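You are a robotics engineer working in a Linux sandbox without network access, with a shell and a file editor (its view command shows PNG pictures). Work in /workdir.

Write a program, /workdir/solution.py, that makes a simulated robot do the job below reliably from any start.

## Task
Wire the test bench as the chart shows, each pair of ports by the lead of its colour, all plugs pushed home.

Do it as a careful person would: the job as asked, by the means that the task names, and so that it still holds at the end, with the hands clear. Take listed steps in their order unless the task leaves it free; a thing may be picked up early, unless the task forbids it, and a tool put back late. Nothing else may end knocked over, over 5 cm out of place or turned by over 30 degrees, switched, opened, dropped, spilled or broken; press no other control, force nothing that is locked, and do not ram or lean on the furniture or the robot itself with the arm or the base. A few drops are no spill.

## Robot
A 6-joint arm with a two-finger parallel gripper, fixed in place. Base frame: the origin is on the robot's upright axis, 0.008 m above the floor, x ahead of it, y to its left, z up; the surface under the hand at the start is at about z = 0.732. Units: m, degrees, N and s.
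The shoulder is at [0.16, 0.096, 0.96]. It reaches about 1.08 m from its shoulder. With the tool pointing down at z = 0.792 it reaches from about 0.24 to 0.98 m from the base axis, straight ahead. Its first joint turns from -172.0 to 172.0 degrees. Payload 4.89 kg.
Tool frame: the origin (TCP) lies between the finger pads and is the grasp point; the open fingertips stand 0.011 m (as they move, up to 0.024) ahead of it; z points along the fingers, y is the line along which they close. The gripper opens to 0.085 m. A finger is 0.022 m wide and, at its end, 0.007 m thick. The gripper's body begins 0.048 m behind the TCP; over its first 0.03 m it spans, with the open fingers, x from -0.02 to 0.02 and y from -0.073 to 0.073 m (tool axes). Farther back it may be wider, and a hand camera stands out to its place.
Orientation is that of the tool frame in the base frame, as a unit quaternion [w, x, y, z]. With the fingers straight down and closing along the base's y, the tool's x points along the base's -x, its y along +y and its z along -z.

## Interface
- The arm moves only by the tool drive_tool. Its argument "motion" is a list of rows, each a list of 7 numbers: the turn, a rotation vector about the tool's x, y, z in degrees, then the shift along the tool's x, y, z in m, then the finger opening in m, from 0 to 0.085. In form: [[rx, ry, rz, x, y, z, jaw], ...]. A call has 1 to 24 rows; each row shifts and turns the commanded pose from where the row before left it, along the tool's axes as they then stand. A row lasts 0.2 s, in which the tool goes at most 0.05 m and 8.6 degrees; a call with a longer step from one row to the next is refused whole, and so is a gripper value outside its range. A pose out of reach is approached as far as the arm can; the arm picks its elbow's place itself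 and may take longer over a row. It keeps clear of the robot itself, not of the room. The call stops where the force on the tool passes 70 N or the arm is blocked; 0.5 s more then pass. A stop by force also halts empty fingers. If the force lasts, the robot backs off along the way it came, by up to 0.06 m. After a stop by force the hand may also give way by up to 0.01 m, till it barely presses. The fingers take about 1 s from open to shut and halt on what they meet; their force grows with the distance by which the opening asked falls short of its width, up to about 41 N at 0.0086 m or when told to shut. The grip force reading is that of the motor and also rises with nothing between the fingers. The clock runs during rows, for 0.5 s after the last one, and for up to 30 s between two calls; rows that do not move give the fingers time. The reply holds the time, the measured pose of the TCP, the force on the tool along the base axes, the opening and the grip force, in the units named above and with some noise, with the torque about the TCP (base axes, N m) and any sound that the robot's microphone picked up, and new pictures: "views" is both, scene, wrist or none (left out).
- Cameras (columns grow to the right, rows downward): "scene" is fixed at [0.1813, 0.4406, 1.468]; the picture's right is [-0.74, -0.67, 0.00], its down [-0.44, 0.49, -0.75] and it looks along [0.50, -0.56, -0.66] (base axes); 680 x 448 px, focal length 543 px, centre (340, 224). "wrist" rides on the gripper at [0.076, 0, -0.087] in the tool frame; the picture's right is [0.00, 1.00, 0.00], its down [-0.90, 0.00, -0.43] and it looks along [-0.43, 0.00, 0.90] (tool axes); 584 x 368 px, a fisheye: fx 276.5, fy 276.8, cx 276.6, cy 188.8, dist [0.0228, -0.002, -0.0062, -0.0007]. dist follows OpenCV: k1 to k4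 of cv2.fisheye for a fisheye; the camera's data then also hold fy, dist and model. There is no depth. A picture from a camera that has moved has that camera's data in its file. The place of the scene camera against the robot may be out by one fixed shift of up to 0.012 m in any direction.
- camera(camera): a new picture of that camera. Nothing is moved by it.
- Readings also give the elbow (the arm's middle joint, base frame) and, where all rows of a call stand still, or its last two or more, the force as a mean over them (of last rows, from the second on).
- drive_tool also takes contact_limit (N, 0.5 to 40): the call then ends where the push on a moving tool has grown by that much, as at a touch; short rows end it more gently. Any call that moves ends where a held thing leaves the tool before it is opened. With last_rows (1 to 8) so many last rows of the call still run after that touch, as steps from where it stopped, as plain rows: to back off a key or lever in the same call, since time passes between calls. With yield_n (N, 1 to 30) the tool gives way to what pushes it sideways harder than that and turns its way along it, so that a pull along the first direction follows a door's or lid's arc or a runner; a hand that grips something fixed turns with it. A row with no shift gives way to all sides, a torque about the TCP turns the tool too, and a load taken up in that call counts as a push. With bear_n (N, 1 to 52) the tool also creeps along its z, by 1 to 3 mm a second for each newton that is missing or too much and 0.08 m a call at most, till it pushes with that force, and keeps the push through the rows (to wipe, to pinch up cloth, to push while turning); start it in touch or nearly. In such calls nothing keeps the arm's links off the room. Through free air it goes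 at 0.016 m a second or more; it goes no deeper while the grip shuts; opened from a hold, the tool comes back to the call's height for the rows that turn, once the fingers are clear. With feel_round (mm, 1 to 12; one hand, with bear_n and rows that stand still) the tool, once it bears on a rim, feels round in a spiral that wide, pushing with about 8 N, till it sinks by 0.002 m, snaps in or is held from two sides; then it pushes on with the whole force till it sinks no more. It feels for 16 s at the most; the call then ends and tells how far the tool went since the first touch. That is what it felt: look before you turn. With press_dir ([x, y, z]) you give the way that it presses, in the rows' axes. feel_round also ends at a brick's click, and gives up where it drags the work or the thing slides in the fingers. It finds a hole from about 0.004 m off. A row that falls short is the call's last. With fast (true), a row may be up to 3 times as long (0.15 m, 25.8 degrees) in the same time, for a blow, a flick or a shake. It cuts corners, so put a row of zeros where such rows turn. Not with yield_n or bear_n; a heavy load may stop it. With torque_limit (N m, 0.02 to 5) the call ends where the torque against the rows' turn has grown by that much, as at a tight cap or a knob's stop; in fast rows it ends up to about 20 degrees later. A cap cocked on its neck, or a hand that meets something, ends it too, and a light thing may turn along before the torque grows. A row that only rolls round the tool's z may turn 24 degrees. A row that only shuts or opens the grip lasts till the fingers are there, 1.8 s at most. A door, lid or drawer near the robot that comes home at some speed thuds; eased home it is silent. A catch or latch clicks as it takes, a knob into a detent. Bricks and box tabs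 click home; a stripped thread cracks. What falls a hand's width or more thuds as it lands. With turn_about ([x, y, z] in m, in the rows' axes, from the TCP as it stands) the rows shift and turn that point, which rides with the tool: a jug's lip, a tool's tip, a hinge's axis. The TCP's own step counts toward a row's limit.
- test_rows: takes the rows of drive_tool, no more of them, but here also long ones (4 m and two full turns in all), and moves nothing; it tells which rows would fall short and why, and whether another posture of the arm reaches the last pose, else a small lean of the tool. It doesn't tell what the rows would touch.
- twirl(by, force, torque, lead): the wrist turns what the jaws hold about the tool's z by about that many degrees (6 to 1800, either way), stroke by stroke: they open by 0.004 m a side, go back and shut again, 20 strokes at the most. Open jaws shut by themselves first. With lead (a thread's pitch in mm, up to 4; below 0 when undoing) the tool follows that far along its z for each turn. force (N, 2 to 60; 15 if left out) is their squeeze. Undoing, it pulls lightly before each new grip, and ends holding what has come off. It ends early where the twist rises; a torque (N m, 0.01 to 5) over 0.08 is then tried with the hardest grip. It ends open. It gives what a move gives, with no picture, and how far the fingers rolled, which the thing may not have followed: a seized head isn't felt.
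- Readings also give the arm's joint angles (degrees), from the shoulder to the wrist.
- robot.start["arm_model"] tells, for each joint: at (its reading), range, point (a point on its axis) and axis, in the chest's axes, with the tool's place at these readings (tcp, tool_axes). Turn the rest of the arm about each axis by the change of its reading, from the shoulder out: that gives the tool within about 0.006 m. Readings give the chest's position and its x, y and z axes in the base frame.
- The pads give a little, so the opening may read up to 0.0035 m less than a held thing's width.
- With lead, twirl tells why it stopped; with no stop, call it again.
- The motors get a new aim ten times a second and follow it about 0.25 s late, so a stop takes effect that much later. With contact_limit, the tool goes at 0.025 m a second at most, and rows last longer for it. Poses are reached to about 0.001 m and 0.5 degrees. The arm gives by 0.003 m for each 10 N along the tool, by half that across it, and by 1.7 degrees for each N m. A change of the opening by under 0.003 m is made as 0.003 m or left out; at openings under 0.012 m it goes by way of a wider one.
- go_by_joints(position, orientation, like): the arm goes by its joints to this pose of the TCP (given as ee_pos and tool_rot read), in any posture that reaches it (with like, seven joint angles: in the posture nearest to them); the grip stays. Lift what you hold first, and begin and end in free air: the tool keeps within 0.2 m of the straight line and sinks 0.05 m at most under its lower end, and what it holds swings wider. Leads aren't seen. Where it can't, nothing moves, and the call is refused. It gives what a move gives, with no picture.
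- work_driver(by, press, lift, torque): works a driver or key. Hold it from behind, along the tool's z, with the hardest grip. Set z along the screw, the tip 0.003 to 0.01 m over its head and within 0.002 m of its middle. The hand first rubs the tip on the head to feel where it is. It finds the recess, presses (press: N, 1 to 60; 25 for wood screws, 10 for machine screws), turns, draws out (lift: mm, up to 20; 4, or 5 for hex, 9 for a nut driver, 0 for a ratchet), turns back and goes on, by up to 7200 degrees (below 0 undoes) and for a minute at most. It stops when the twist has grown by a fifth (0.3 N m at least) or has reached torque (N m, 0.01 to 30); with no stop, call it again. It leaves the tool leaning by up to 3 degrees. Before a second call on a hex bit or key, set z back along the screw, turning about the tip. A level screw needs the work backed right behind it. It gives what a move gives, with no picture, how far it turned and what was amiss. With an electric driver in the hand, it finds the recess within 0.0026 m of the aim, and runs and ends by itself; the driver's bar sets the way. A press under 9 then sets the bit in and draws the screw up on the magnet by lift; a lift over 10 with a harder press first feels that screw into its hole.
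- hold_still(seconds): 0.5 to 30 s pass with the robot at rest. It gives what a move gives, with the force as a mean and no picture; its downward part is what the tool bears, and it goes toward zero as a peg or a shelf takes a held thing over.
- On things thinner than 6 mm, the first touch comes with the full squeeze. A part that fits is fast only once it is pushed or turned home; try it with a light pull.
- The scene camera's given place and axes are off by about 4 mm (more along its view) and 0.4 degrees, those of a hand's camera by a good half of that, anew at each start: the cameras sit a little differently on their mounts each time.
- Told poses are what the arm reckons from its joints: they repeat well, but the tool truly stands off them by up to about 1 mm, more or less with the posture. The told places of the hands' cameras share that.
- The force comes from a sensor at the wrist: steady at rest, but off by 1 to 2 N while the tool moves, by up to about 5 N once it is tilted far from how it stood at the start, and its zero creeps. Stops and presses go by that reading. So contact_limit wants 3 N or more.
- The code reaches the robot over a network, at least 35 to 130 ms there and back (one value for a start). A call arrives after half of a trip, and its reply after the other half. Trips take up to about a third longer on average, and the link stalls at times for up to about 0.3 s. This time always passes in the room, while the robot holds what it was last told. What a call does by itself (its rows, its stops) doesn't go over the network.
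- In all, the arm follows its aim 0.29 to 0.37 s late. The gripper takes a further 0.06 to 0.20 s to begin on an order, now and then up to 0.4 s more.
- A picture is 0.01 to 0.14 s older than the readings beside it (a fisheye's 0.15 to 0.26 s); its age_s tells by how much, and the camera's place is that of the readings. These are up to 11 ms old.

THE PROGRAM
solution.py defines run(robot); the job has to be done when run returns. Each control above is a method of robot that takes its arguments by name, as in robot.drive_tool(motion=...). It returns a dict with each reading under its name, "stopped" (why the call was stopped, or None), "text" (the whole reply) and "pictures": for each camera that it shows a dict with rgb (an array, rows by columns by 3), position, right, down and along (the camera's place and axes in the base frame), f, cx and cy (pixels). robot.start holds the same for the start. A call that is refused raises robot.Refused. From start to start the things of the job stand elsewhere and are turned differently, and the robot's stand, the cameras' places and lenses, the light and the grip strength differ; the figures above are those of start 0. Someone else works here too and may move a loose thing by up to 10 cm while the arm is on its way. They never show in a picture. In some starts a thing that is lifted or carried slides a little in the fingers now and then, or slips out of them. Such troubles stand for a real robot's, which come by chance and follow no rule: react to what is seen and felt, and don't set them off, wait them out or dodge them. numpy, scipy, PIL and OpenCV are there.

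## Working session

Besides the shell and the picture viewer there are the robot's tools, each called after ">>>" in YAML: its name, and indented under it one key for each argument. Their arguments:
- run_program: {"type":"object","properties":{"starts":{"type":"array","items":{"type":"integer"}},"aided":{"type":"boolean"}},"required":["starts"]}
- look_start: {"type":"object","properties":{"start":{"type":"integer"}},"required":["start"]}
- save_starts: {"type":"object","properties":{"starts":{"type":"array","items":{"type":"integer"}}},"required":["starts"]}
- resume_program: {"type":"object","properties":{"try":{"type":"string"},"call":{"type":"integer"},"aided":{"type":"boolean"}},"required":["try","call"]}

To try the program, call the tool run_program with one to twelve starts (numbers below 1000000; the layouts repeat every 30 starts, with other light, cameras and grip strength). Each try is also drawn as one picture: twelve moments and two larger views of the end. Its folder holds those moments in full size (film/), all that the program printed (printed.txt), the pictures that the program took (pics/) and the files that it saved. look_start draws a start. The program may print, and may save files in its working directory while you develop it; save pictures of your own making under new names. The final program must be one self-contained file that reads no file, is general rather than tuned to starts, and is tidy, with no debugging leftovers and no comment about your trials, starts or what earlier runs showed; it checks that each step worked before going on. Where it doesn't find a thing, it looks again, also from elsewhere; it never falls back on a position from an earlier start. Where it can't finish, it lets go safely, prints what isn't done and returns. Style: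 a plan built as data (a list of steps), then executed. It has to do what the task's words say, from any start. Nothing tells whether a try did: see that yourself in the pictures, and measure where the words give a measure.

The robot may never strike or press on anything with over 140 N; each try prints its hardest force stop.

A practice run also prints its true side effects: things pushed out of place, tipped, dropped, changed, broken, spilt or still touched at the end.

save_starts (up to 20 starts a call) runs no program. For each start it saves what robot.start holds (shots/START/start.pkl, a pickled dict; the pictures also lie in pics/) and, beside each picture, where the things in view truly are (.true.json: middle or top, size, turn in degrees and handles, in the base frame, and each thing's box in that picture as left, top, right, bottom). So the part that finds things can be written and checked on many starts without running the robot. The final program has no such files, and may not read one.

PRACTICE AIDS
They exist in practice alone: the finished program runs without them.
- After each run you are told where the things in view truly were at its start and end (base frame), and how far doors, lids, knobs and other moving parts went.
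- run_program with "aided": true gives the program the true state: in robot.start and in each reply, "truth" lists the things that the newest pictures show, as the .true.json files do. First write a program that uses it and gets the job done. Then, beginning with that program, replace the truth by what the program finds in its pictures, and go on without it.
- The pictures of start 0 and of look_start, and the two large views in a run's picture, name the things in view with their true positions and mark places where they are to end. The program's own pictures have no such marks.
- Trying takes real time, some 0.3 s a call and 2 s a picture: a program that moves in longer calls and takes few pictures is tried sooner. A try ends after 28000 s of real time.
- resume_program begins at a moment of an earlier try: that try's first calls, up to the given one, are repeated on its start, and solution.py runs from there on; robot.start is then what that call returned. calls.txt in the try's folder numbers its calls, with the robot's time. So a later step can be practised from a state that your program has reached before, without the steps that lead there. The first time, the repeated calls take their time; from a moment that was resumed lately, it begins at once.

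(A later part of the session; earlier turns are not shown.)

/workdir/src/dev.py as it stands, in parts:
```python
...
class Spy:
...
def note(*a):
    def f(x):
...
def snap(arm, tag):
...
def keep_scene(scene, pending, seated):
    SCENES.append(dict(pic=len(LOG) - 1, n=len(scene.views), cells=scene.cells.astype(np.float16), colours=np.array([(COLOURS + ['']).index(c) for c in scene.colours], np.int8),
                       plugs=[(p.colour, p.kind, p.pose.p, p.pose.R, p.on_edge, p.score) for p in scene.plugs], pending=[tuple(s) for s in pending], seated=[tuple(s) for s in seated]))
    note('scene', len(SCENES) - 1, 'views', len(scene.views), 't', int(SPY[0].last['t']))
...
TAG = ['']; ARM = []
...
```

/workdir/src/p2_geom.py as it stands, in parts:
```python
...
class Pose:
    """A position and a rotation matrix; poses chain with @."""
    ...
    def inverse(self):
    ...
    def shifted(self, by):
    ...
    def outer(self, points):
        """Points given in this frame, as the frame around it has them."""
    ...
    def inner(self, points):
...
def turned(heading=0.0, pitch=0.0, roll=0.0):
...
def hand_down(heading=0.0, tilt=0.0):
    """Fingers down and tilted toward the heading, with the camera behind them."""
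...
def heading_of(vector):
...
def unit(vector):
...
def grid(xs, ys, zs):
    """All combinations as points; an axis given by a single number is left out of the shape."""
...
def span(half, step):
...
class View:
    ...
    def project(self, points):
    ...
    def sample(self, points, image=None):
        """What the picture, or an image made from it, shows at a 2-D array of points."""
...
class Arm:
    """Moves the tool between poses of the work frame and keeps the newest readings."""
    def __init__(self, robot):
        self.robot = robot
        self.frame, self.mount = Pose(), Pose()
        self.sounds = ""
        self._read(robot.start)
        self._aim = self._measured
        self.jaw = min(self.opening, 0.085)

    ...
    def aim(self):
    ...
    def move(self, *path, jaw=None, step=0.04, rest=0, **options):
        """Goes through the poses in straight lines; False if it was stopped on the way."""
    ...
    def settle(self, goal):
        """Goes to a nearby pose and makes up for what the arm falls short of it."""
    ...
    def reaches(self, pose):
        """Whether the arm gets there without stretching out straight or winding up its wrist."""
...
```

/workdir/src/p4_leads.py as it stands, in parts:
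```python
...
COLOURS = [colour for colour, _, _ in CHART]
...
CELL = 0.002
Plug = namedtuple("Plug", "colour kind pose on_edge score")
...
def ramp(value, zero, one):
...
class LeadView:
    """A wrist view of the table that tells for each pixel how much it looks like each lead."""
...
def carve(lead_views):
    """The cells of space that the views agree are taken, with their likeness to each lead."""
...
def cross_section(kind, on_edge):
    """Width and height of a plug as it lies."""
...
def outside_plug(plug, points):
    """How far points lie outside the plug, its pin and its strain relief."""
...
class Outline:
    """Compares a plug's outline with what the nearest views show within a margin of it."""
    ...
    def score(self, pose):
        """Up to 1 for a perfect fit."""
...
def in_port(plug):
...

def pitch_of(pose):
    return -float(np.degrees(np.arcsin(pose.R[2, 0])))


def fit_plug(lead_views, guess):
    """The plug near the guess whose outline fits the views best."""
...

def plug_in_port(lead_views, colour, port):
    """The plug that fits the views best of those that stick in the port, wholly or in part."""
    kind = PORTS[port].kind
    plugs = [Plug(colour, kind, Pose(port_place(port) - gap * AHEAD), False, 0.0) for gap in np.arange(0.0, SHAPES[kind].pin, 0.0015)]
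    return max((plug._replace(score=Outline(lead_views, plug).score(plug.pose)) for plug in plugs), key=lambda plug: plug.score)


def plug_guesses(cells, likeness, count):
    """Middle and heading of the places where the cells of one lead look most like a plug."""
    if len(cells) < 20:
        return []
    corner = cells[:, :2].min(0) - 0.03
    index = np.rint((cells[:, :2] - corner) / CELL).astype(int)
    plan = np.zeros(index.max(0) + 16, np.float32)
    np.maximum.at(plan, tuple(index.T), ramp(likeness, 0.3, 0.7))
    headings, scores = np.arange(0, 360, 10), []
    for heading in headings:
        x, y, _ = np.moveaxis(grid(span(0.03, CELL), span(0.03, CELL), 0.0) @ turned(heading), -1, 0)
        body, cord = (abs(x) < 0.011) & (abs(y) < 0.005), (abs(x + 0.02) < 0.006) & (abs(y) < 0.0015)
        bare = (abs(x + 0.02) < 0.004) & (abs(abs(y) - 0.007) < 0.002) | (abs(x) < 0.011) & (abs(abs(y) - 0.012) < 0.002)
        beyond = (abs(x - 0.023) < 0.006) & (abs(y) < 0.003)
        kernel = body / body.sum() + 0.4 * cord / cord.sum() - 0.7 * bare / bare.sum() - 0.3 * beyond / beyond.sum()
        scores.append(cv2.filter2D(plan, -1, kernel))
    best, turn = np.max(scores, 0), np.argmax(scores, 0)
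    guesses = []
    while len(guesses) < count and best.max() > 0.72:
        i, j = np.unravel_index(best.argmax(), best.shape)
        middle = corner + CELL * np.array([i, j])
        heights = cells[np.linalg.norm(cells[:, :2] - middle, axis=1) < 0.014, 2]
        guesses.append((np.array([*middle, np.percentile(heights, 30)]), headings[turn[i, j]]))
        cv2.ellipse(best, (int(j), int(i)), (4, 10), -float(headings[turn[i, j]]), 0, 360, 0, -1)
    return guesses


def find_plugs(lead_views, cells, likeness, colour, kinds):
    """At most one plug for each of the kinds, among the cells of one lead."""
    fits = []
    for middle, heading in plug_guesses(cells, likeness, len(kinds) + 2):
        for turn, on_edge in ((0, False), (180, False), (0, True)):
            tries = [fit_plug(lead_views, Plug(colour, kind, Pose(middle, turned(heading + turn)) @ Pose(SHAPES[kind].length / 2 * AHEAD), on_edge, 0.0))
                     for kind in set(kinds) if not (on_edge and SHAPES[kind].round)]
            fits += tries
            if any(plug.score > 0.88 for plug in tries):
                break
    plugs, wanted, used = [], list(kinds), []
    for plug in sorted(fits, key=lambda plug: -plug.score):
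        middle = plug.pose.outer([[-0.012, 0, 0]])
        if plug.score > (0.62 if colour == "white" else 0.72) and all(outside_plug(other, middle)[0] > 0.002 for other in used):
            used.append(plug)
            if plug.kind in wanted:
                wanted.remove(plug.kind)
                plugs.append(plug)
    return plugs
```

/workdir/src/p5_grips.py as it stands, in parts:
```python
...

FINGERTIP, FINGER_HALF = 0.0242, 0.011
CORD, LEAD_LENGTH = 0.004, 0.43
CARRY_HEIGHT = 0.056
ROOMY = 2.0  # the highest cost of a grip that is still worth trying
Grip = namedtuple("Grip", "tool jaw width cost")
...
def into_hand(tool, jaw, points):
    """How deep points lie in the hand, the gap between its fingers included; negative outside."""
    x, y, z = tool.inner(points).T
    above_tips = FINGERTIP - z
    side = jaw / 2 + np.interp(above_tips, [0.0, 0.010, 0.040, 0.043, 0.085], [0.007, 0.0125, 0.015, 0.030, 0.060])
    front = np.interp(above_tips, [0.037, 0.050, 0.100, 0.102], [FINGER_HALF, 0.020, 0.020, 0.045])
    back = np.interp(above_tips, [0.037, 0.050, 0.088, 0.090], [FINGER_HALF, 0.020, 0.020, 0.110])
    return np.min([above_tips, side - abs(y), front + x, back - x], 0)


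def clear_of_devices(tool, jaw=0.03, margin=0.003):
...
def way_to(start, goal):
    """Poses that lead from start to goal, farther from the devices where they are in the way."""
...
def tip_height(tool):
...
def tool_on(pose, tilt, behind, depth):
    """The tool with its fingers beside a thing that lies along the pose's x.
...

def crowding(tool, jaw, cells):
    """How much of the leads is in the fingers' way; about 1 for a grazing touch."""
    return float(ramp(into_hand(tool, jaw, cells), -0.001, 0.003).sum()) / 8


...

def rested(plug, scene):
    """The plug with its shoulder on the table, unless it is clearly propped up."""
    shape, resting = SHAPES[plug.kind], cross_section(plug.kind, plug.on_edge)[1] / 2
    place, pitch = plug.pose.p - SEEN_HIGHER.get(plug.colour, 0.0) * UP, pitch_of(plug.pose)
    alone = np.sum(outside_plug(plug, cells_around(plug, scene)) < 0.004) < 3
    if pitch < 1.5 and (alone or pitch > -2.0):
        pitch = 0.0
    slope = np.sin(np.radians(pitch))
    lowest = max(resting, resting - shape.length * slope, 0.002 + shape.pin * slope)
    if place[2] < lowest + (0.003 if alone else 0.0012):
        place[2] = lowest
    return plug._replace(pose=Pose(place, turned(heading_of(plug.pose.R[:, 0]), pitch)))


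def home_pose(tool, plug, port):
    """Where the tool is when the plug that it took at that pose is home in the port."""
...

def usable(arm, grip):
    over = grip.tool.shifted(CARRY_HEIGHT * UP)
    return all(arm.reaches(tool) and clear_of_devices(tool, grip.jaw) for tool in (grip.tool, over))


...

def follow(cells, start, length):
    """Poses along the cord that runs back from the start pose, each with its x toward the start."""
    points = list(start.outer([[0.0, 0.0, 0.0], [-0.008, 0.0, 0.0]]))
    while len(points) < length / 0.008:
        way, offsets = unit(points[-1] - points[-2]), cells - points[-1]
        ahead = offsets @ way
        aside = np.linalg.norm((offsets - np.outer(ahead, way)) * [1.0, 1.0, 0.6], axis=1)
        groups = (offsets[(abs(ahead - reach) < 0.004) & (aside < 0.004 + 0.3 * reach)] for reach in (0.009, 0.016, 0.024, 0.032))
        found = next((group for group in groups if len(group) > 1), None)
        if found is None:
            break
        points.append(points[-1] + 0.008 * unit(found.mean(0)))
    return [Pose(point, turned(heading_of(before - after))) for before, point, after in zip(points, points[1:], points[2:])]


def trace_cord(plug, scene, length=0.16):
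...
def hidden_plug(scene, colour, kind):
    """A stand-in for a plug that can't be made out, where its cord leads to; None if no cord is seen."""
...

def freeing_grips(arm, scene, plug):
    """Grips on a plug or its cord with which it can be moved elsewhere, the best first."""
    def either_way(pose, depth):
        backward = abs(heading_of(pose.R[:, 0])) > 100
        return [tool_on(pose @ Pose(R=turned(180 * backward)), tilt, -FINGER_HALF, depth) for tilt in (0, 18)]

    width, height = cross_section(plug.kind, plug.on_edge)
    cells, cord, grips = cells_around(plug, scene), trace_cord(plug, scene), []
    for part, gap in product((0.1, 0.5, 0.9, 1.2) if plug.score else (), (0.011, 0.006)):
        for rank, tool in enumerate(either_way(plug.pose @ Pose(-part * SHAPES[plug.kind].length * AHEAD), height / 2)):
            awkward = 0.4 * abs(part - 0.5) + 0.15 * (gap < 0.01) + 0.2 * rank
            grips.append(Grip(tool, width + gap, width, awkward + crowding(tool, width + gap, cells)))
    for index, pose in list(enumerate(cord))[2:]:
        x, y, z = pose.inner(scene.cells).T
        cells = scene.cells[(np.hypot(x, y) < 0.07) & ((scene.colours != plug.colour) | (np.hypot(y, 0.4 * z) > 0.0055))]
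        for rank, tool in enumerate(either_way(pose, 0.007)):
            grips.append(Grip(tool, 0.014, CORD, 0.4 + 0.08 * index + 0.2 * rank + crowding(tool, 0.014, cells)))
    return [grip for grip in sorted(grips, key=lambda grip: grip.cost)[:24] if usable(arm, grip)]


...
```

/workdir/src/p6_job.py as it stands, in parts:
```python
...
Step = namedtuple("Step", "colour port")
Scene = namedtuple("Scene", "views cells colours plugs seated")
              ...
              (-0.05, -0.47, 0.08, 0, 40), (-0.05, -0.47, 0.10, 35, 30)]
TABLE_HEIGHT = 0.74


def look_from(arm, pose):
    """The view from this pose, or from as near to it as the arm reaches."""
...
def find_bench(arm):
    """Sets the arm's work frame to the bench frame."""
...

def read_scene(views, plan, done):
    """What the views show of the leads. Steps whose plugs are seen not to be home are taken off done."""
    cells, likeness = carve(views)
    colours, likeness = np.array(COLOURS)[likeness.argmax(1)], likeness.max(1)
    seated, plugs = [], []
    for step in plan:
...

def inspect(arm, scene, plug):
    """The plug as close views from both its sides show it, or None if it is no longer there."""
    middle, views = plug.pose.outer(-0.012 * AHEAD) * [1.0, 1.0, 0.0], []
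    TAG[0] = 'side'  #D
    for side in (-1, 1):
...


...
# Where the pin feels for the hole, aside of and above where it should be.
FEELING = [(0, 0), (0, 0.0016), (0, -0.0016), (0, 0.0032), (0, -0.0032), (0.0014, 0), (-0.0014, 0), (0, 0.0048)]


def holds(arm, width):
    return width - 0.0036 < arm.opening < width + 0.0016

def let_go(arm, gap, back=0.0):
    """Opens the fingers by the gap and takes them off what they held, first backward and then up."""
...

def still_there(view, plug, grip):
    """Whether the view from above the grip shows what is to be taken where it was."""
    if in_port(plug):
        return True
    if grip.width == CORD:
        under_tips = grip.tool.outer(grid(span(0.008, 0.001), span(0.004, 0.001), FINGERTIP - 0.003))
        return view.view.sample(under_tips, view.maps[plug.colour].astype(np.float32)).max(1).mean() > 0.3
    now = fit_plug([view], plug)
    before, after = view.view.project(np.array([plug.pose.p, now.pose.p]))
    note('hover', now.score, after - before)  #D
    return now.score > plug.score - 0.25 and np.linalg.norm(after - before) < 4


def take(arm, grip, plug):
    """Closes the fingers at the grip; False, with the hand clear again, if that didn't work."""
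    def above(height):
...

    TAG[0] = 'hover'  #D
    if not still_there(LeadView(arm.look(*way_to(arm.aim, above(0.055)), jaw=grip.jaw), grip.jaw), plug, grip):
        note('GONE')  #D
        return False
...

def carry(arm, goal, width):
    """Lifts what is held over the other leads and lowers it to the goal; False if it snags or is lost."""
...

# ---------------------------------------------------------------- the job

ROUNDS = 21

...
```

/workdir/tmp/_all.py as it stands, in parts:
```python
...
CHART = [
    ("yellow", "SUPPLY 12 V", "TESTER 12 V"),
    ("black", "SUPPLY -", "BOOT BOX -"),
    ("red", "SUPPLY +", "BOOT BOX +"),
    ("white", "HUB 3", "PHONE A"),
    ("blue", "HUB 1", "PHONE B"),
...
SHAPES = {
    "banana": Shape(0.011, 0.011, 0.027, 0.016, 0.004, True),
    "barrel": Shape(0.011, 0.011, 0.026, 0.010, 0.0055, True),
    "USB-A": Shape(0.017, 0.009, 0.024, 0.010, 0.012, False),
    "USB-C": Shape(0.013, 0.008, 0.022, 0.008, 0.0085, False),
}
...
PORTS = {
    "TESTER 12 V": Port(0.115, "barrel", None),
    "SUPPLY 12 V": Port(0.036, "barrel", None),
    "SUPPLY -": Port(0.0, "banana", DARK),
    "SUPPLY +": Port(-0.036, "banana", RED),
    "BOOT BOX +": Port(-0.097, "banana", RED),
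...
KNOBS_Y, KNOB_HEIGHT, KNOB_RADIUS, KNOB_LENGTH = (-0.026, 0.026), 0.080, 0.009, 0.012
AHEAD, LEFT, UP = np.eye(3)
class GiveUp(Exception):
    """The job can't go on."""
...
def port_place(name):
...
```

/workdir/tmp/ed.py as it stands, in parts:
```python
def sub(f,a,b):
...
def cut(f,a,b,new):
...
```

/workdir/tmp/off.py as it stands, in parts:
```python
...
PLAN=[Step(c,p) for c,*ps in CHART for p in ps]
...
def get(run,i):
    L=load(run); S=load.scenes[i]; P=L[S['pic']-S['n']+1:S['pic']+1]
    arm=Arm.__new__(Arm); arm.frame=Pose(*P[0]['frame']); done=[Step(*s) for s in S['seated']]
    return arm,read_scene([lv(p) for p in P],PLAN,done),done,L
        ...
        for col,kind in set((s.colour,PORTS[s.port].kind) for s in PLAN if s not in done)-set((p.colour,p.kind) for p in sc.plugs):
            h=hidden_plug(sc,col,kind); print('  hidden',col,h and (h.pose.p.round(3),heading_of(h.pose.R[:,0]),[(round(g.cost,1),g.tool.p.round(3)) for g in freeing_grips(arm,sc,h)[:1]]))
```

```bash
cd /workdir/tmp && cat > e1.py <<'EOF'
from ed import *
cut('p4_leads.py','def plug_in_port(','def plug_guesses(','''def plug_in_port(lead_views, colour, port):
    """The plug that fits the views best of those that stick in the port, wholly or in part."""
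    def sticking(gap, skew):
        plug = Plug(colour, kind, Pose(port_place(port) - gap * AHEAD, turned(skew)), False, 0.0)
        return plug._replace(score=Outline(lead_views, plug).score(plug.pose) - 0.004 * abs(skew))

    kind = PORTS[port].kind
    plugs = [sticking(gap, 0) for gap in np.arange(0.0, SHAPES[kind].pin, 0.0015)]
    plugs += [sticking(0.0015, skew) for skew in (-15, -10, -5, 5, 10, 15)]
    return max(plugs, key=lambda plug: plug.score)


''')
sub('p4_leads.py','def pitch_of(pose):','''def middle_of(plug):
    return plug.pose.outer(-SHAPES[plug.kind].length / 2 * AHEAD)


def pitch_of(pose):''')
sub('p4_leads.py','''        middle = plug.pose.outer([[-0.012, 0, 0]])
        if plug.score > (0.62 if colour == "white" else 0.72) and all(outside_plug(other, middle)[0] > 0.002 for other in used):''',
'''        apart = all(outside_plug(other, middle_of(plug)) > 0.002 for other in used)
        if apart and plug.score > (0.62 if colour == "white" else 0.72):''')

sub('p5_grips.py','''    side = jaw / 2 + np.interp(above_tips, [0.0, 0.010, 0.040, 0.043, 0.085], [0.007, 0.0125, 0.015, 0.030, 0.060])''',
'''    side = jaw / 2 + np.interp(above_tips, [0.0, 0.010, 0.040, 0.043, 0.085], [FINGER_END, 0.0125, 0.015, 0.030, 0.060])''')
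sub('p5_grips.py','FINGERTIP, FINGER_HALF = 0.0242, 0.011','FINGERTIP, FINGER_HALF, FINGER_END = 0.0242, 0.011, 0.007')
cut('p5_grips.py','def crowding(','def rested(','''def crowding(tool, jaw, cells, solids):
    """How much is in the fingers' way; about 1 for a grazing touch. Cords give way to the fingers' backs."""
    under_tips = ramp(abs(tool.inner(cells)[:, 1]) - jaw / 2 - FINGER_END, 0.002, -0.001)
    soft = ramp(into_hand(tool, jaw, cells), -0.001, 0.003) * (0.15 + 0.85 * under_tips)
    return float(soft.sum() + 2 * ramp(into_hand(tool, jaw, solids), -0.001, 0.002).sum()) / 8


def other_plugs(plug, scene):
    """Points that fill the bodies and pins of all other plugs."""
    solids = [np.zeros((0, 3))]
    for other in scene.plugs + scene.seated:
        if other.colour != plug.colour or np.linalg.norm(middle_of(other) - middle_of(plug)) > 0.008:
            box = other.pose.outer(grid(span(0.04, CELL), span(0.008, CELL), span(0.008, CELL)).reshape(-1, 3))
            solids.append(box[outside_plug(other, box) < 0])
    return np.vstack(solids)


def cells_around(plug, scene):
    """The taken cells near a plug, without those of the plug and of the start of its cord."""
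    near = np.linalg.norm(scene.cells[:, :2] - plug.pose.p[:2], axis=1) < 0.08
    cells, own = scene.cells[near], scene.colours[near] == plug.colour
    x, y, z = plug.pose.inner(cells).T
    flattened = plug.pose.outer(np.column_stack([x, y, 0.3 * z]))
    its_cord = (x < 0) & (np.hypot(y, 0.5 * z) < 0.002 - 0.1 * x)
    return cells[~(own & (its_cord | (outside_plug(plug, flattened) < 0.004))) & (outside_plug(plug, cells) > 0.001)]


def covering(plug, cells):
    """How many cells lie over a plug, so that they would be lifted with it."""
    x, y, z = plug.pose.inner(cells).T
    return np.sum((z > 0.003) & (outside_plug(plug, plug.pose.outer(np.column_stack([x, y, 0 * z]))) < 0.001))


''')
cut('p5_grips.py','def usable(','def follow(','''def usable(arm, tool, jaw):
    return all(arm.reaches(pose) and clear_of_devices(pose, jaw) for pose in (tool, tool @ Pose(-0.06 * UP)))


def best_grip(arm, grips, limit, suits=lambda grip: True):
    """The cheapest usable grip under the limit, or None; places where a grip has failed cost extra."""
    grips = [grip._replace(cost=grip.cost + sum(ROOMY for miss in arm.misses if np.linalg.norm(miss - grip.tool.outer(FINGERTIP * UP)) < 0.01))
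             for grip in grips]
    return next((grip for grip in sorted(grips, key=lambda grip: grip.cost)
                 if grip.cost < limit and usable(arm, grip.tool, grip.jaw) and suits(grip)), None)


def plugging_grip(arm, scene, plug, port):
    """The best grip with which the plug can be put into the port, or None."""
    if plug.on_edge or not plug.score:
        return None
    shape, cells, solids = SHAPES[plug.kind], cells_around(plug, scene), other_plugs(plug, scene)
    covered, grips = covering(plug, np.vstack([cells, solids])) / 12, []
    tilts = (26,) if port.startswith("SUPPLY") else (10, 18, 26)
    for tilt, behind, depth, gap in product(tilts, (0.0035, 0.007, 0.011), (shape.height / 2 + 0.001, 0.0028), (0.011, 0.006)):
        tool, jaw = tool_on(plug.pose, tilt, behind, depth), shape.width + gap
        overhang = max(behind + 0.0003 * tilt + 0.012 - shape.length, 0.0)
        awkward = 0.01 * (tilt - 10) + 20 * behind + 150 * overhang + 0.4 * (depth < 0.003) + 0.15 * (gap < 0.01)
        grips.append(Grip(tool, jaw, shape.width, awkward + covered + crowding(tool, jaw, cells, solids)))
    return best_grip(arm, grips, 3 * ROOMY if in_port(plug) else ROOMY, lambda grip: arm.reaches(home_pose(grip.tool, plug, port)))


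''')
cut('p5_grips.py','def freeing_grips(',None,'''def moving_grip(arm, scene, plug):
    """The best grip on a plug or its cord for laying the plug elsewhere, or None."""
    def add(pose, depth, width, awkward, cells):
        pose = pose @ Pose(R=turned(180 * (abs(heading_of(pose.R[:, 0])) > 100)))
        for tilt, gap in product((0, 18), (0.010, 0.0055)):
            tool = tool_on(pose, tilt, -FINGER_HALF, depth)
            cost = awkward + 0.01 * tilt + 0.25 * (gap < 0.01) + crowding(tool, width + gap, cells, solids)
            grips.append(Grip(tool, width + gap, width, cost))

    width, height = cross_section(plug.kind, plug.on_edge)
    solids, grips = other_plugs(plug, scene), []
    for part in (0.0, 0.25, 0.5, 0.8, 1.1) if plug.score else ():
        add(plug.pose @ Pose(-part * SHAPES[plug.kind].length * AHEAD), height / 2, width, 0.5 * abs(part - 0.5), cells_around(plug, scene))
    for index, pose in list(enumerate(trace_cord(plug, scene, 0.2)))[2:]:
        x, y, z = pose.inner(scene.cells).T
        foreign = (scene.colours != plug.colour) | (np.hypot(y, 0.4 * z) > 0.0055)
        add(pose, 0.007, CORD, 0.5 + 0.1 * index, scene.cells[foreign & (np.hypot(x, y) < 0.07)])
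    return best_grip(arm, grips, np.inf)


def cord_course(end, other_end):
    """Roughly where a lead lies, seen from above, whose plugs are at these places."""
    slack = np.sqrt(max((LEAD_LENGTH / 2) ** 2 - ((end[1] - other_end[1]) / 2) ** 2, 0.0))
    part = np.linspace(0.0, 1.0, 61)[:, None]
    across = 0.5 - 0.5 * np.cos(np.pi * part)
    return (end + across * (other_end - end) - slack * np.sin(np.pi * part) * AHEAD)[:, :2]


COURSES = {colour: cord_course(port_place(port), port_place(other_port)) for colour, port, other_port in CHART}


def distances(points, others):
    """How far each of the points is from the nearest of the others, seen from above."""
    return cKDTree(np.vstack([np.asarray(others)[..., :2], [9.0, 9.0]])).query(np.asarray(points)[..., :2])[0]


def free_place(arm, scene, plug, grip, keep_off=np.zeros((0, 2))):
    """The tool's pose for laying a plug, taken with that grip, on bare table near where it is now.

    The place keeps off the given course of a cord, and if it can, off those still to be laid."""
    cord = [plug.pose.p] + [pose.p for pose in trace_cord(plug, scene, 0.2 if grip.width == CORD else 0.1)]
    moves_along = (scene.colours == plug.colour) & (distances(scene.cells, cord) < 0.016)
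    heading, middle = heading_of(plug.pose.R[:, 0]), middle_of(plug) * [1.0, 1.0, 0.0]
    places = grid(np.arange(-0.30, -0.055, 0.006), np.arange(-0.55, 0.17, 0.006), 0.0).reshape(-1, 3)
    shifts = places - middle - (arm.pose.p - grip.tool.p) * [1.0, 1.0, 0.0]
    costs = 8 * np.linalg.norm(shifts, axis=1) + 3 * ramp(distances(places, keep_off), 0.045, 0.02)
    costs += 4 * ramp(distances(places, np.vstack([scene.cells[~moves_along], other_plugs(plug, scene)])), 0.036, 0.012)
    seated = [other.colour for other in scene.seated]
    for colour in COLOURS:
        if colour != plug.colour and seated.count(colour) < 2:
            costs += 0.4 * ramp(distances(places, COURSES[colour]), 0.04, 0.025)
    for other in scene.seated + scene.plugs:
        if other.colour == plug.colour:  # the lead mustn't come taut
            costs += 9 * ramp(distances(places, [other.pose.p]), 0.26, 0.32)
    if grip.width == CORD:  # a cord pulls its plug, but doesn't push it
        back = unit((grip.tool.p - middle) * [1.0, 1.0, 0.0])
        costs += 25 * (np.linalg.norm(shifts, axis=1) - shifts @ back)
    for place, kept in product(places[np.argsort(costs)], (1.0,) if grip.width == CORD else (0.3, 0.6, 1.0)):
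        goal = Pose(place, turned(kept * heading)) @ Pose(middle, turned(heading)).inverse() @ grip.tool
        goal = goal.shifted((0.001 - tip_height(goal)) * UP)
        if usable(arm, goal, 0.035):
            return goal
    return grip.tool
''')
sub('p2_geom.py','''        self.sounds = ""
''','''        self.sounds, self.misses = "", []
''')

cut('p6_job.py','def read_scene(','def inspect(','''def read_scene(views, steps, done):
    """What the views show of the leads. Steps whose plugs are seen not to be home are taken off done."""
    cells, likeness = carve(views)
    colours, likeness = np.array(COLOURS)[likeness.argmax(1)], likeness.max(1)
    seated, plugs, loose = [], [], np.ones(len(cells), bool)
    for step in steps:
        plug = plug_in_port(views, step.colour, step.port)
        if step in done and (plug.score < 0.25 or plug.pose.p[0] < -0.004):
            note('UNSEATED', step.colour, step.port, plug.score, plug.pose.p[0] * 1000)  #D
            done.remove(step)
        if step in done or plug.score > 0.45:
            (seated if step in done else plugs).append(plug)
            loose &= (colours != plug.colour) | (outside_plug(plug, cells) > 0.008)
    for colour in COLOURS:
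        kinds = Counter(PORTS[step.port].kind for step in steps if step.colour == colour)
        kinds -= Counter(plug.kind for plug in seated + plugs if plug.colour == colour)
        if kinds:
            own = loose & (colours == colour)
            plugs += find_plugs(views, cells[own], likeness[own], colour, list(kinds.elements()))
    return Scene(views, cells, colours, plugs, seated)


def survey(arm, steps, done):
    """Looks over the table, and from more places while plugs are missing."""
    views = []
    TAG[0] = 'survey'  #D
    for places in TABLE_LOOKS:
        if abs(places[0][1] - arm.pose.p[1]) > abs(places[-1][1] - arm.pose.p[1]):
            places = places[::-1]
        views += [LeadView(look_from(arm, Pose([x, y, 0.15], hand_down()))) for x, y in places]
        scene = read_scene(views, steps, done)
        if len(scene.plugs) + len(scene.seated) == len(steps):
            break
    keep_scene(scene, steps, done)  #D
    return scene


''')
sub('p6_job.py','TABLE_HEIGHT = 0.74\n','''# Where it looks at the table from, at first and on a second pass: x, y.
TABLE_LOOKS = [[(-0.15 if i % 2 else -0.06, y) for i, y in enumerate(np.linspace(-0.58, 0.19, 11))],
               [(-0.27, y) for y in np.linspace(-0.55, 0.15, 7)]]
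TABLE_HEIGHT = 0.74
''')
sub('p6_job.py','plug.pose.outer(-0.012 * AHEAD) * [1.0, 1.0, 0.0], []','middle_of(plug) * [1.0, 1.0, 0.0], []')
cut('p6_job.py','def still_there(','def take(','''def still_there(view, plug, grip):
    """Whether the view from above the grip shows what is to be taken where it was."""
    if in_port(plug):
        return True
    if grip.width == CORD or not Outline([view], plug).windows:
        under_tips = grip.tool.outer(grid(span(0.008, 0.001), span(0.004, 0.001), FINGERTIP - 0.003))
        return view.view.sample(under_tips, view.maps[plug.colour].astype(np.float32)).max(1).mean() > 0.25
    now = fit_plug([view], plug)
    before, after = view.view.project(np.array([middle_of(plug), middle_of(now)]))
    note('hover', now.score, after - before)  #D
    return now.score > plug.score - 0.25 and np.linalg.norm(after - before) < 4


''')
sub('p6_job.py','''    TAG[0] = 'hover'  #D
''','''    TAG[0] = 'hover'  #D
    arm.misses.append(grip.tool.outer(FINGERTIP * UP))  # till the plug has been carried off
''')
cut('p6_job.py','def carry(','# ---------------------------------------------------------------- the job','''def carry(arm, goal, width, limit):
    """Lifts what is held over the other leads and lowers it to the goal; False if it snags or is lost."""
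    height = CARRY_HEIGHT + FINGERTIP
    up, over = (pose.shifted((height - pose.p[2]) * UP) for pose in (arm.aim, goal))
    return arm.move(up, *way_to(up, over), goal, step=0.004, contact_limit=limit) and holds(arm, width)


def draw_out(arm, scene, plug):
    """Draws the held plug back from under the devices and the plugs in them; False if it snags."""
    tip = plug.pose.outer(SHAPES[plug.kind].pin * AHEAD)
    beneath = any(abs(other.pose.p[1] - point[1]) < 0.018 for other in scene.seated for point in (tip, middle_of(plug)))
    way = max(tip[0], middle_of(plug)[0]) + (0.04 if beneath else 0.014)
    return way < 0 or arm.move(arm.aim.shifted([-way, 0.0, 0.002]), step=0.003, contact_limit=5)


def lay_down(arm, goal, width):
    """Puts what is held on the table at the goal; where it snags on the way, a little before that."""
    start, arrived = arm.aim, False
    if arm.opening > 0.001:
        arrived = carry(arm, goal.shifted(0.012 * UP), width, 4)
        if not arrived:
            note('SNAG', arm.reply['stopped'], arm.opening * 1000); snap(arm, 'snag')  #D
            arm.move(arm.aim.shifted(np.clip(start.p - arm.aim.p, -0.02, 0.02) * [1.0, 1.0, 0.0]), step=0.005)
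        arm.move(arm.aim.shifted((0.002 - tip_height(arm.pose)) * UP), step=0.002, contact_limit=3)
    let_go(arm, 0.016)
    return arrived


def push(arm, idle, farthest, force, until=lambda: False):
    """Pushes ahead in small steps up to that force, giving way to what the port does sideways."""
    for _ in range(30):
        load = arm.force - idle
        if until() or -load[0] > force or arm.pose.p[0] > farthest:
            return
        if not arm.move(arm.aim.shifted([0.001, *np.clip(0.0001 * load[1:], -0.0004, 0.0004)])):
            return
        note('  push', (arm.pose.p - [farthest - 0.004, 0, 0]) * 1000, arm.force - idle, arm.sounds)  #D


def ease_off(arm, more=0.0):
    arm.move(arm.aim.shifted((min(arm.pose.p[0] - arm.aim.p[0], 0.0) - more) * AHEAD))


def insert(arm, home, pin):
    """Feels for the port with the held plug and pushes it to its stop; False if it doesn't snap in."""
    def depth():
        return arm.pose.p[0] - home.p[0] + pin

    def snapped():
        return "snap" in arm.sounds

    width, farthest = arm.opening, home.p[0] + 0.004
    for aside, higher in FEELING:
        arm.settle(home.shifted([-pin - 0.004, aside, higher]))
        idle, arm.sounds = arm.force, ""
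        if not higher and not aside: snap(arm, 'pre')  #D
        arm.move(arm.aim.shifted((pin + 0.003) * AHEAD), step=0.0008, contact_limit=4)
        touch = depth()
        note('poke', higher * 1000., depth() * 1000, (arm.pose.p - home.p)[1:] * 1000, arm.force - idle, arm.sounds)  #D
        push(arm, idle, farthest, 12, snapped)
        if snapped() or depth() > min(touch + 0.0008, 0.003):
            push(arm, idle, farthest, 45, snapped)
            if snapped():
                push(arm, idle, farthest, np.clip((idle - arm.force)[0] + 6, FIRM, 24))
            ease_off(arm)
            return snapped()
        snap(arm, 'miss')  #D
        ease_off(arm, 0.004)
        if not holds(arm, width):
            break
    return False


def knobs_at(port):
    return KNOB_LENGTH if port.startswith("SUPPLY") else 0.0


def plug_in(arm, scene, plug, grip, port):
    """Takes a plug to its port and pushes it home; failing that, lays it on the table again."""
    if not take(arm, grip, plug):
        return False
    grip, pin = grip._replace(tool=arm.pose), SHAPES[plug.kind].pin
    home = home_pose(grip.tool, plug, port)
    before = home.shifted(-(pin + knobs_at(port) + 0.01) * AHEAD)
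    if arm.move(before, step=0.002) if in_port(plug) else draw_out(arm, scene, plug) and carry(arm, before, grip.width, 5):
        arm.misses.pop()
        if insert(arm, home, pin):
            let_go(arm, 0.005, back=knobs_at(port) + 0.002)
            return True
        arm.move(arm.aim.shifted((before.p[0] - arm.aim.p[0]) * AHEAD), step=0.003)
    else: note('CARRY', arm.reply['stopped'], arm.opening * 1000, arm.force, arm.pose.p * 1000); snap(arm, 'snag')  #D
    lay_down(arm, free_place(arm, scene, plug, grip), grip.width)
    return False


def move_aside(arm, scene, plug, keep_off=np.zeros((0, 2))):
    """Lays a plug where the fingers have room, off the given course of a cord."""
    grip = moving_grip(arm, scene, plug)
    if grip: note('FREE', grip.cost, grip.width * 1000, plug.pose.inner(grip.tool.p) * 1000)  #D
    if grip and take(arm, grip, plug):
        goal = free_place(arm, scene, plug, grip, keep_off)
        note('free', plug.pose.p * 1000, goal.p * 1000)  #D
        if not draw_out(arm, scene, plug):
            note('STUCK'); snap(arm, 'snag')  #D
            let_go(arm, 0.008)
        elif lay_down(arm, goal, grip.width):
            arm.misses.pop()


def press_home(arm, scene, step):
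    """Takes a plug that is in its port, sets it straight and presses it to its stop once more."""
    plug = next(plug for plug in scene.seated if plug.pose.p[1] == PORTS[step.port].y)
    grip = plugging_grip(arm, scene, plug, step.port)
    note('press', step.port, grip and grip.cost, plug.pose.p[0] * 1000, heading_of(plug.pose.R[:, 0]))  #D
    if grip and take(arm, grip, plug):
        home, idle = home_pose(arm.pose, plug, step.port), arm.force
        if abs(heading_of(plug.pose.R[:, 0])) > 1:
            arm.move(home.shifted(plug.pose.p[0] * AHEAD), step=0.001)
        push(arm, idle, home.p[0] + 0.002, FIRM)
        ease_off(arm)
        let_go(arm, 0.005, back=knobs_at(step.port) + 0.002)


''')
sub('p6_job.py','''def holds(arm''','''FIRM = 17  # the force with which a plug is pressed to its stop, in newtons


def holds(arm''')
sub('p6_job.py','(0, 0.0048)]\n\n\nFIRM','(0, 0.0048)]\nFIRM')
cut('p6_job.py','ROUNDS = 21',None,'''ROUNDS = 26
Choice = namedtuple("Choice", "cost step plug course in_way")


def weigh(arm, scene, step, plug):
    """What it takes to do a step next with this plug, and which loose plugs its cord would come to lie on."""
    port, others = port_place(step.port), [other for other in scene.plugs if other.colour != plug.colour and not in_port(other)]
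    twin = next((other for other in scene.plugs if other.colour == plug.colour and other is not plug), None)
    grip = plugging_grip(arm, scene, rested(plug, scene), step.port)
    cost, course, in_way = (grip.cost if grip else ROOMY) + 4 * (1 - plug.score), COURSES[plug.colour], []
    if twin and not in_port(twin):
        # The other plug stays where it is if this one is taken away from it, else it is dragged along.
        side = np.sign(twin.pose.p[1] - plug.pose.p[1])
        dragged = 0.35 * (port[0] - plug.pose.p[0]) * ramp(side * (port[1] - plug.pose.p[1]), -0.06, -0.01)
        place = middle_of(twin) + [dragged, 0.4 * side * dragged, 0.0]
        course = cord_course(port, place)
        cost += 1.2 * ramp(side * (place[1] - port[1]), 0.05, 0.0) + 1.0 * ramp(place[0], -0.06, -0.02) * (dragged > 0.005) + 8 * dragged
        if abs(place[1] - port[1]) < 0.03 and place[0] > -0.16:
            in_way.append(twin)
    lies = scene.cells[scene.colours == plug.colour]
    for other in others:
        middle = middle_of(other)
        if distances(middle, course) < 0.027:
            in_way.append(other)
        else:
            cost += 0.8 * (distances(middle, COURSES[plug.colour]) < 0.027)
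        swept = (middle[1] - plug.pose.p[1]) * (middle[1] - port[1]) < 0
        cost += 0.4 * swept * ramp(middle[0], -0.03, -0.12) + 0.5 * ramp(distances(middle, lies), 0.04, 0.015)
    for colour in {other.colour for other in others}:
        crosses = scene.cells[scene.colours == colour]
        theirs, own = crosses[distances(crosses, lies) < 0.008, 2], lies[distances(lies, crosses) < 0.008, 2]
        if len(theirs) > 10 and len(own) > 10 and np.median(theirs) > np.median(own):
            cost += 1.2  # that lead lies on top and would be dragged along
    return Choice(float(cost + len(in_way)), step, plug, np.vstack([course, COURSES[plug.colour]]), in_way)


def choose(arm, scene, pending, tries):
    """The pending step that is best done next, a lead at a time; None if no plug or cord for one is seen."""
    choices = []
    for step in pending:
        kind, course = PORTS[step.port].kind, COURSES[step.colour]
        plugs = [plug for plug in scene.plugs if (plug.colour, plug.kind) == (step.colour, kind)]
        options = [weigh(arm, scene, step, plug) for plug in plugs if not in_port(plug)]
        options += [Choice(0.0, step, plug, course, []) for plug in plugs if plug.pose.p[1] == PORTS[step.port].y]
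        if len(plugs) < sum((other.colour, PORTS[other.port].kind) == (step.colour, kind) for other in pending):
            options.append(Choice(1.0, step, hidden_plug(scene, step.colour, kind), course, []))
        begun = any(plug.colour == step.colour for plug in scene.seated)
        choices += [option._replace(cost=option.cost + max(tries[step] - 1, 0) * 1.5 + (0 if begun else 5)) for option in options if option.plug]
    note('choices', ' '.join('%s/%s:%.1f(%d)' % (c.step.colour[:3], c.step.port[0] + c.step.port[-1], c.cost, len(c.in_way)) for c in sorted(choices, key=lambda c: c[0])[:5]))  #D
    return min(choices, key=lambda choice: choice.cost, default=None)


def work_on(arm, scene, choice, tries):
    """Does the chosen step, or else moves a plug to make room for it. True if the step is done."""
    step = choice.step
    in_way = choice.in_way if tries[step, "room"] < 3 else []
    tries[(step, "room") if in_way else step] += 1
    plug = min(in_way, key=lambda other: -other.score, default=choice.plug)
    note('STEP', step.colour, step.port, plug.score, 'try', tries[step], 'plugs', len(scene.plugs), 12 - len(scene.seated))  #D
    if in_way: note('WAY', plug.colour)  #D
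    if plug.score and not in_port(plug):
        plug = inspect(arm, scene, plug)
        if plug is None:
            return False
    if in_way:
        move_aside(arm, scene, plug, choice.course[:25] if plug.colour == step.colour else choice.course)
        return False
    grip = plugging_grip(arm, scene, plug, step.port)
    if grip is None:
        move_aside(arm, scene, plug)
        return False
    note('grip', grip.cost, 'tilt', np.degrees(np.arccos(-grip.tool.R[2, 2])), plug.pose.inner(grip.tool.outer([-.011, 0, .0242])) * 1000, grip.jaw * 1000, 'z', plug.pose.p[2] * 1000, pitch_of(plug.pose))  #D
    return plug_in(arm, scene, plug, grip, step.port)


def execute(arm, plan, done):
    """Works through the plan, in the order that the lie of the leads suggests, till all plugs are seen home."""
    tries, pressed = Counter(), False
    for _ in range(ROUNDS):
        scene = survey(arm, plan, done)
        pending = [step for step in plan if step not in done]
        if pending:
            choice, pressed = choose(arm, scene, pending, tries), False
            if choice is None:
                raise GiveUp("the remaining plugs aren't to be seen")
            if work_on(arm, scene, choice, tries):
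                done.append(choice.step)
        elif pressed:
            return
        else:
            note('PRESS')  #D
            for step in sorted(plan, key=lambda step: abs(PORTS[step.port].y - arm.pose.p[1])):
                press_home(arm, scene, step)
            pressed = True


def run(robot):
    plan = [Step(colour, port) for colour, *ports in CHART for port in ports]
    arm, done = Arm(robot), []
    try:
        find_bench(arm)
        execute(arm, plan, done)
    except GiveUp as reason:
        print("Stopped:", reason)
    arm.move(arm.aim.shifted([-0.08, 0.0, 0.1]))
    for step in plan:
        if step not in done:
            print(f"Not done: the {step.colour} lead isn't in {step.port}.")
''')
sub('dev.py','for p in scene.plugs]','for p in scene.plugs + scene.seated]')
EOF
python3 e1.py; sed -i "s/arm.frame=Pose(\*P\[0\]\['frame'\]);/arm.frame=Pose(*P[0]['frame']); arm.misses=[];/; s/\[(round(g.cost,1),g.tool.p.round(3)) for g in freeing_grips(arm,sc,h)\[:1\]\]/moving_grip(arm,sc,h).cost/" off.py; python3 off.py 009_start{0,4,5,8,13,14,15,24}:0 009_start24:2 009_start14:2,4; cat > t.py <<'EOF'
from off import *
for r,i in (('009_start0',14),('009_start5',13),('009_start13',18)):
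    arm,sc,done,L=get(r,i)
    print(r,[(s.port[0]+s.port[-1],round(p.pose.p[0]*1000),round(heading_of(p.pose.R[:,0])),(lambda g:g and round(g.cost,1))(plugging_grip(arm,sc,p,s.port))) for s,p in zip(PLAN,sc.seated)])
arm,sc,done,L=get('009_start14',4)
for p in sc.plugs[:4]:
    t=time.time(); g=moving_grip(arm,sc,p); arm._measured=arm.frame@g.tool; print(p.colour,round(g.cost,2),g.width,g.tool.p.round(3),free_place(arm,sc,p,g,COURSES['red']).p.round(3),round(time.time()-t,2))
EOF
python3 t.py
```

```text
choices yel/SV:6.2(0) yel/TV:6.3(1) bla/B-:6.4(0) blu/PB:6.8(0) gre/PC:6.8(1)
009_start0 0 12 0 5.1 0.7 s
choices bla/B-:6.1(0) whi/PA:7.5(0) bla/S-:7.8(1) whi/H3:8.5(1) bla/S-:9.1(2)
009_start4 0 12 0 5.0 0.7 s
choices bla/S-:5.9(0) bla/B-:6.0(0) yel/TV:6.1(1) yel/SV:7.2(0) bla/S-:7.4(0)
009_start5 0 12 0 5.3 0.6 s
choices red/S+:7.1(1) red/B+:7.3(1) whi/PA:7.6(0) whi/H3:8.1(1) blu/H1:9.1(1)
009_start8 0 12 0 4.9 0.7 s
choices gre/PC:6.9(1) whi/H3:7.0(1) blu/H1:7.3(0) red/B+:8.1(1) red/S+:8.3(2)
009_start13 0 12 0 4.7 0.7 s
choices yel/TV:6.1(1) yel/SV:6.9(0) bla/B-:6.9(0) red/S+:7.1(1) whi/H3:7.2(1)
009_start14 0 12 0 4.9 0.7 s
choices bla/B-:6.6(0) yel/SV:6.6(1) bla/S-:7.0(0) red/S+:7.1(1) red/B+:7.3(1)
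009_start15 0 12 0 4.8 0.7 s
choices bla/B-:6.6(0) bla/S-:7.1(1) whi/H3:7.2(1) yel/TV:7.2(1) yel/SV:7.3(1)
009_start24 0 12 0 5.5 0.6 s
choices bla/S-:1.8(1) gre/PC:5.4(2) red/S+:6.5(1) yel/TV:7.2(1) yel/SV:7.3(1)
009_start24 2 10 2 5.0 0.4 s
choices yel/TV:2.4(1) bla/S-:3.2(1) red/S+:6.1(0) red/B+:6.2(1) whi/H3:7.2(1)
009_start14 2 10 2 4.9 0.4 s
choices red/B+:1.1(1) yel/TV:2.7(0) bla/S-:3.3(1) gre/PC:5.4(2) whi/H3:8.6(1)
009_start14 4 8 4 4.5 0.3 s
009_start0 [('SV', 0, 0, np.float64(0.2)), ('TV', 0, 0, np.float64(0.2)), ('S-', 0, 0, np.float64(0.2)), ('B-', -2, 5, np.float64(0.1)), ('S+', 0, 0, np.float64(0.4)), ('B+', 0, 0, np.float64(0.2)), ('H3', 0, 0, np.float64(0.4)), ('PA', -2, 0, np.float64(0.1)), ('H1', 0, 0, np.float64(0.1)), ('PB', -2, -5, np.float64(0.1)), ('H4', 0, 0, np.float64(0.4)), ('PC', 0, 0, np.float64(0.1))]
009_start5 [('SV', 0, 0, np.float64(0.2)), ('TV', 0, 0, np.float64(0.2)), ('S-', 0, 0, np.float64(0.2)), ('B-', 0, 0, np.float64(0.1)), ('S+', 0, 0, np.float64(0.4)), ('B+', 0, 0, np.float64(0.2)), ('H3', -2, 0, np.float64(0.4)), ('PA', 0, 0, np.float64(0.1)), ('H1', 0, 0, np.float64(0.1)), ('PB', 0, 0, np.float64(0.1)), ('H4', 0, 0, np.float64(0.4)), ('PC', 0, 0, np.float64(0.1))]
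009_start13 [('SV', 0, 0, np.float64(0.2)), ('TV', 0, 0, np.float64(0.2)), ('S-', 0, 0, np.float64(0.2)), ('B-', 0, 0, np.float64(0.1)), ('S+', 0, 0, np.float64(0.2)), ('B+', 0, 0, np.float64(0.2)), ('H3', 0, 0, np.float64(0.4)), ('PA', 0, 0, np.float64(0.1)), ('H1', 0, 0, np.float64(0.1)), ('PB', 0, 0, np.float64(0.1)), ('H4', 0, 0, np.float64(0.4)), ('PC', 0, 0, np.float64(0.1))]
yellow 1.27 0.004 [-0.082 -0.102  0.026] [-0.293  0.026  0.025] 0.07
black 0.0 0.011 [-0.079 -0.206  0.025] [-0.096 -0.166  0.025] 0.06
red 0.0 0.011 [-0.053  0.158  0.025] [-0.096  0.158  0.025] 0.06
white 0.99 0.004 [-0.21  -0.345  0.027] [-0.282 -0.375  0.027] 0.05
```

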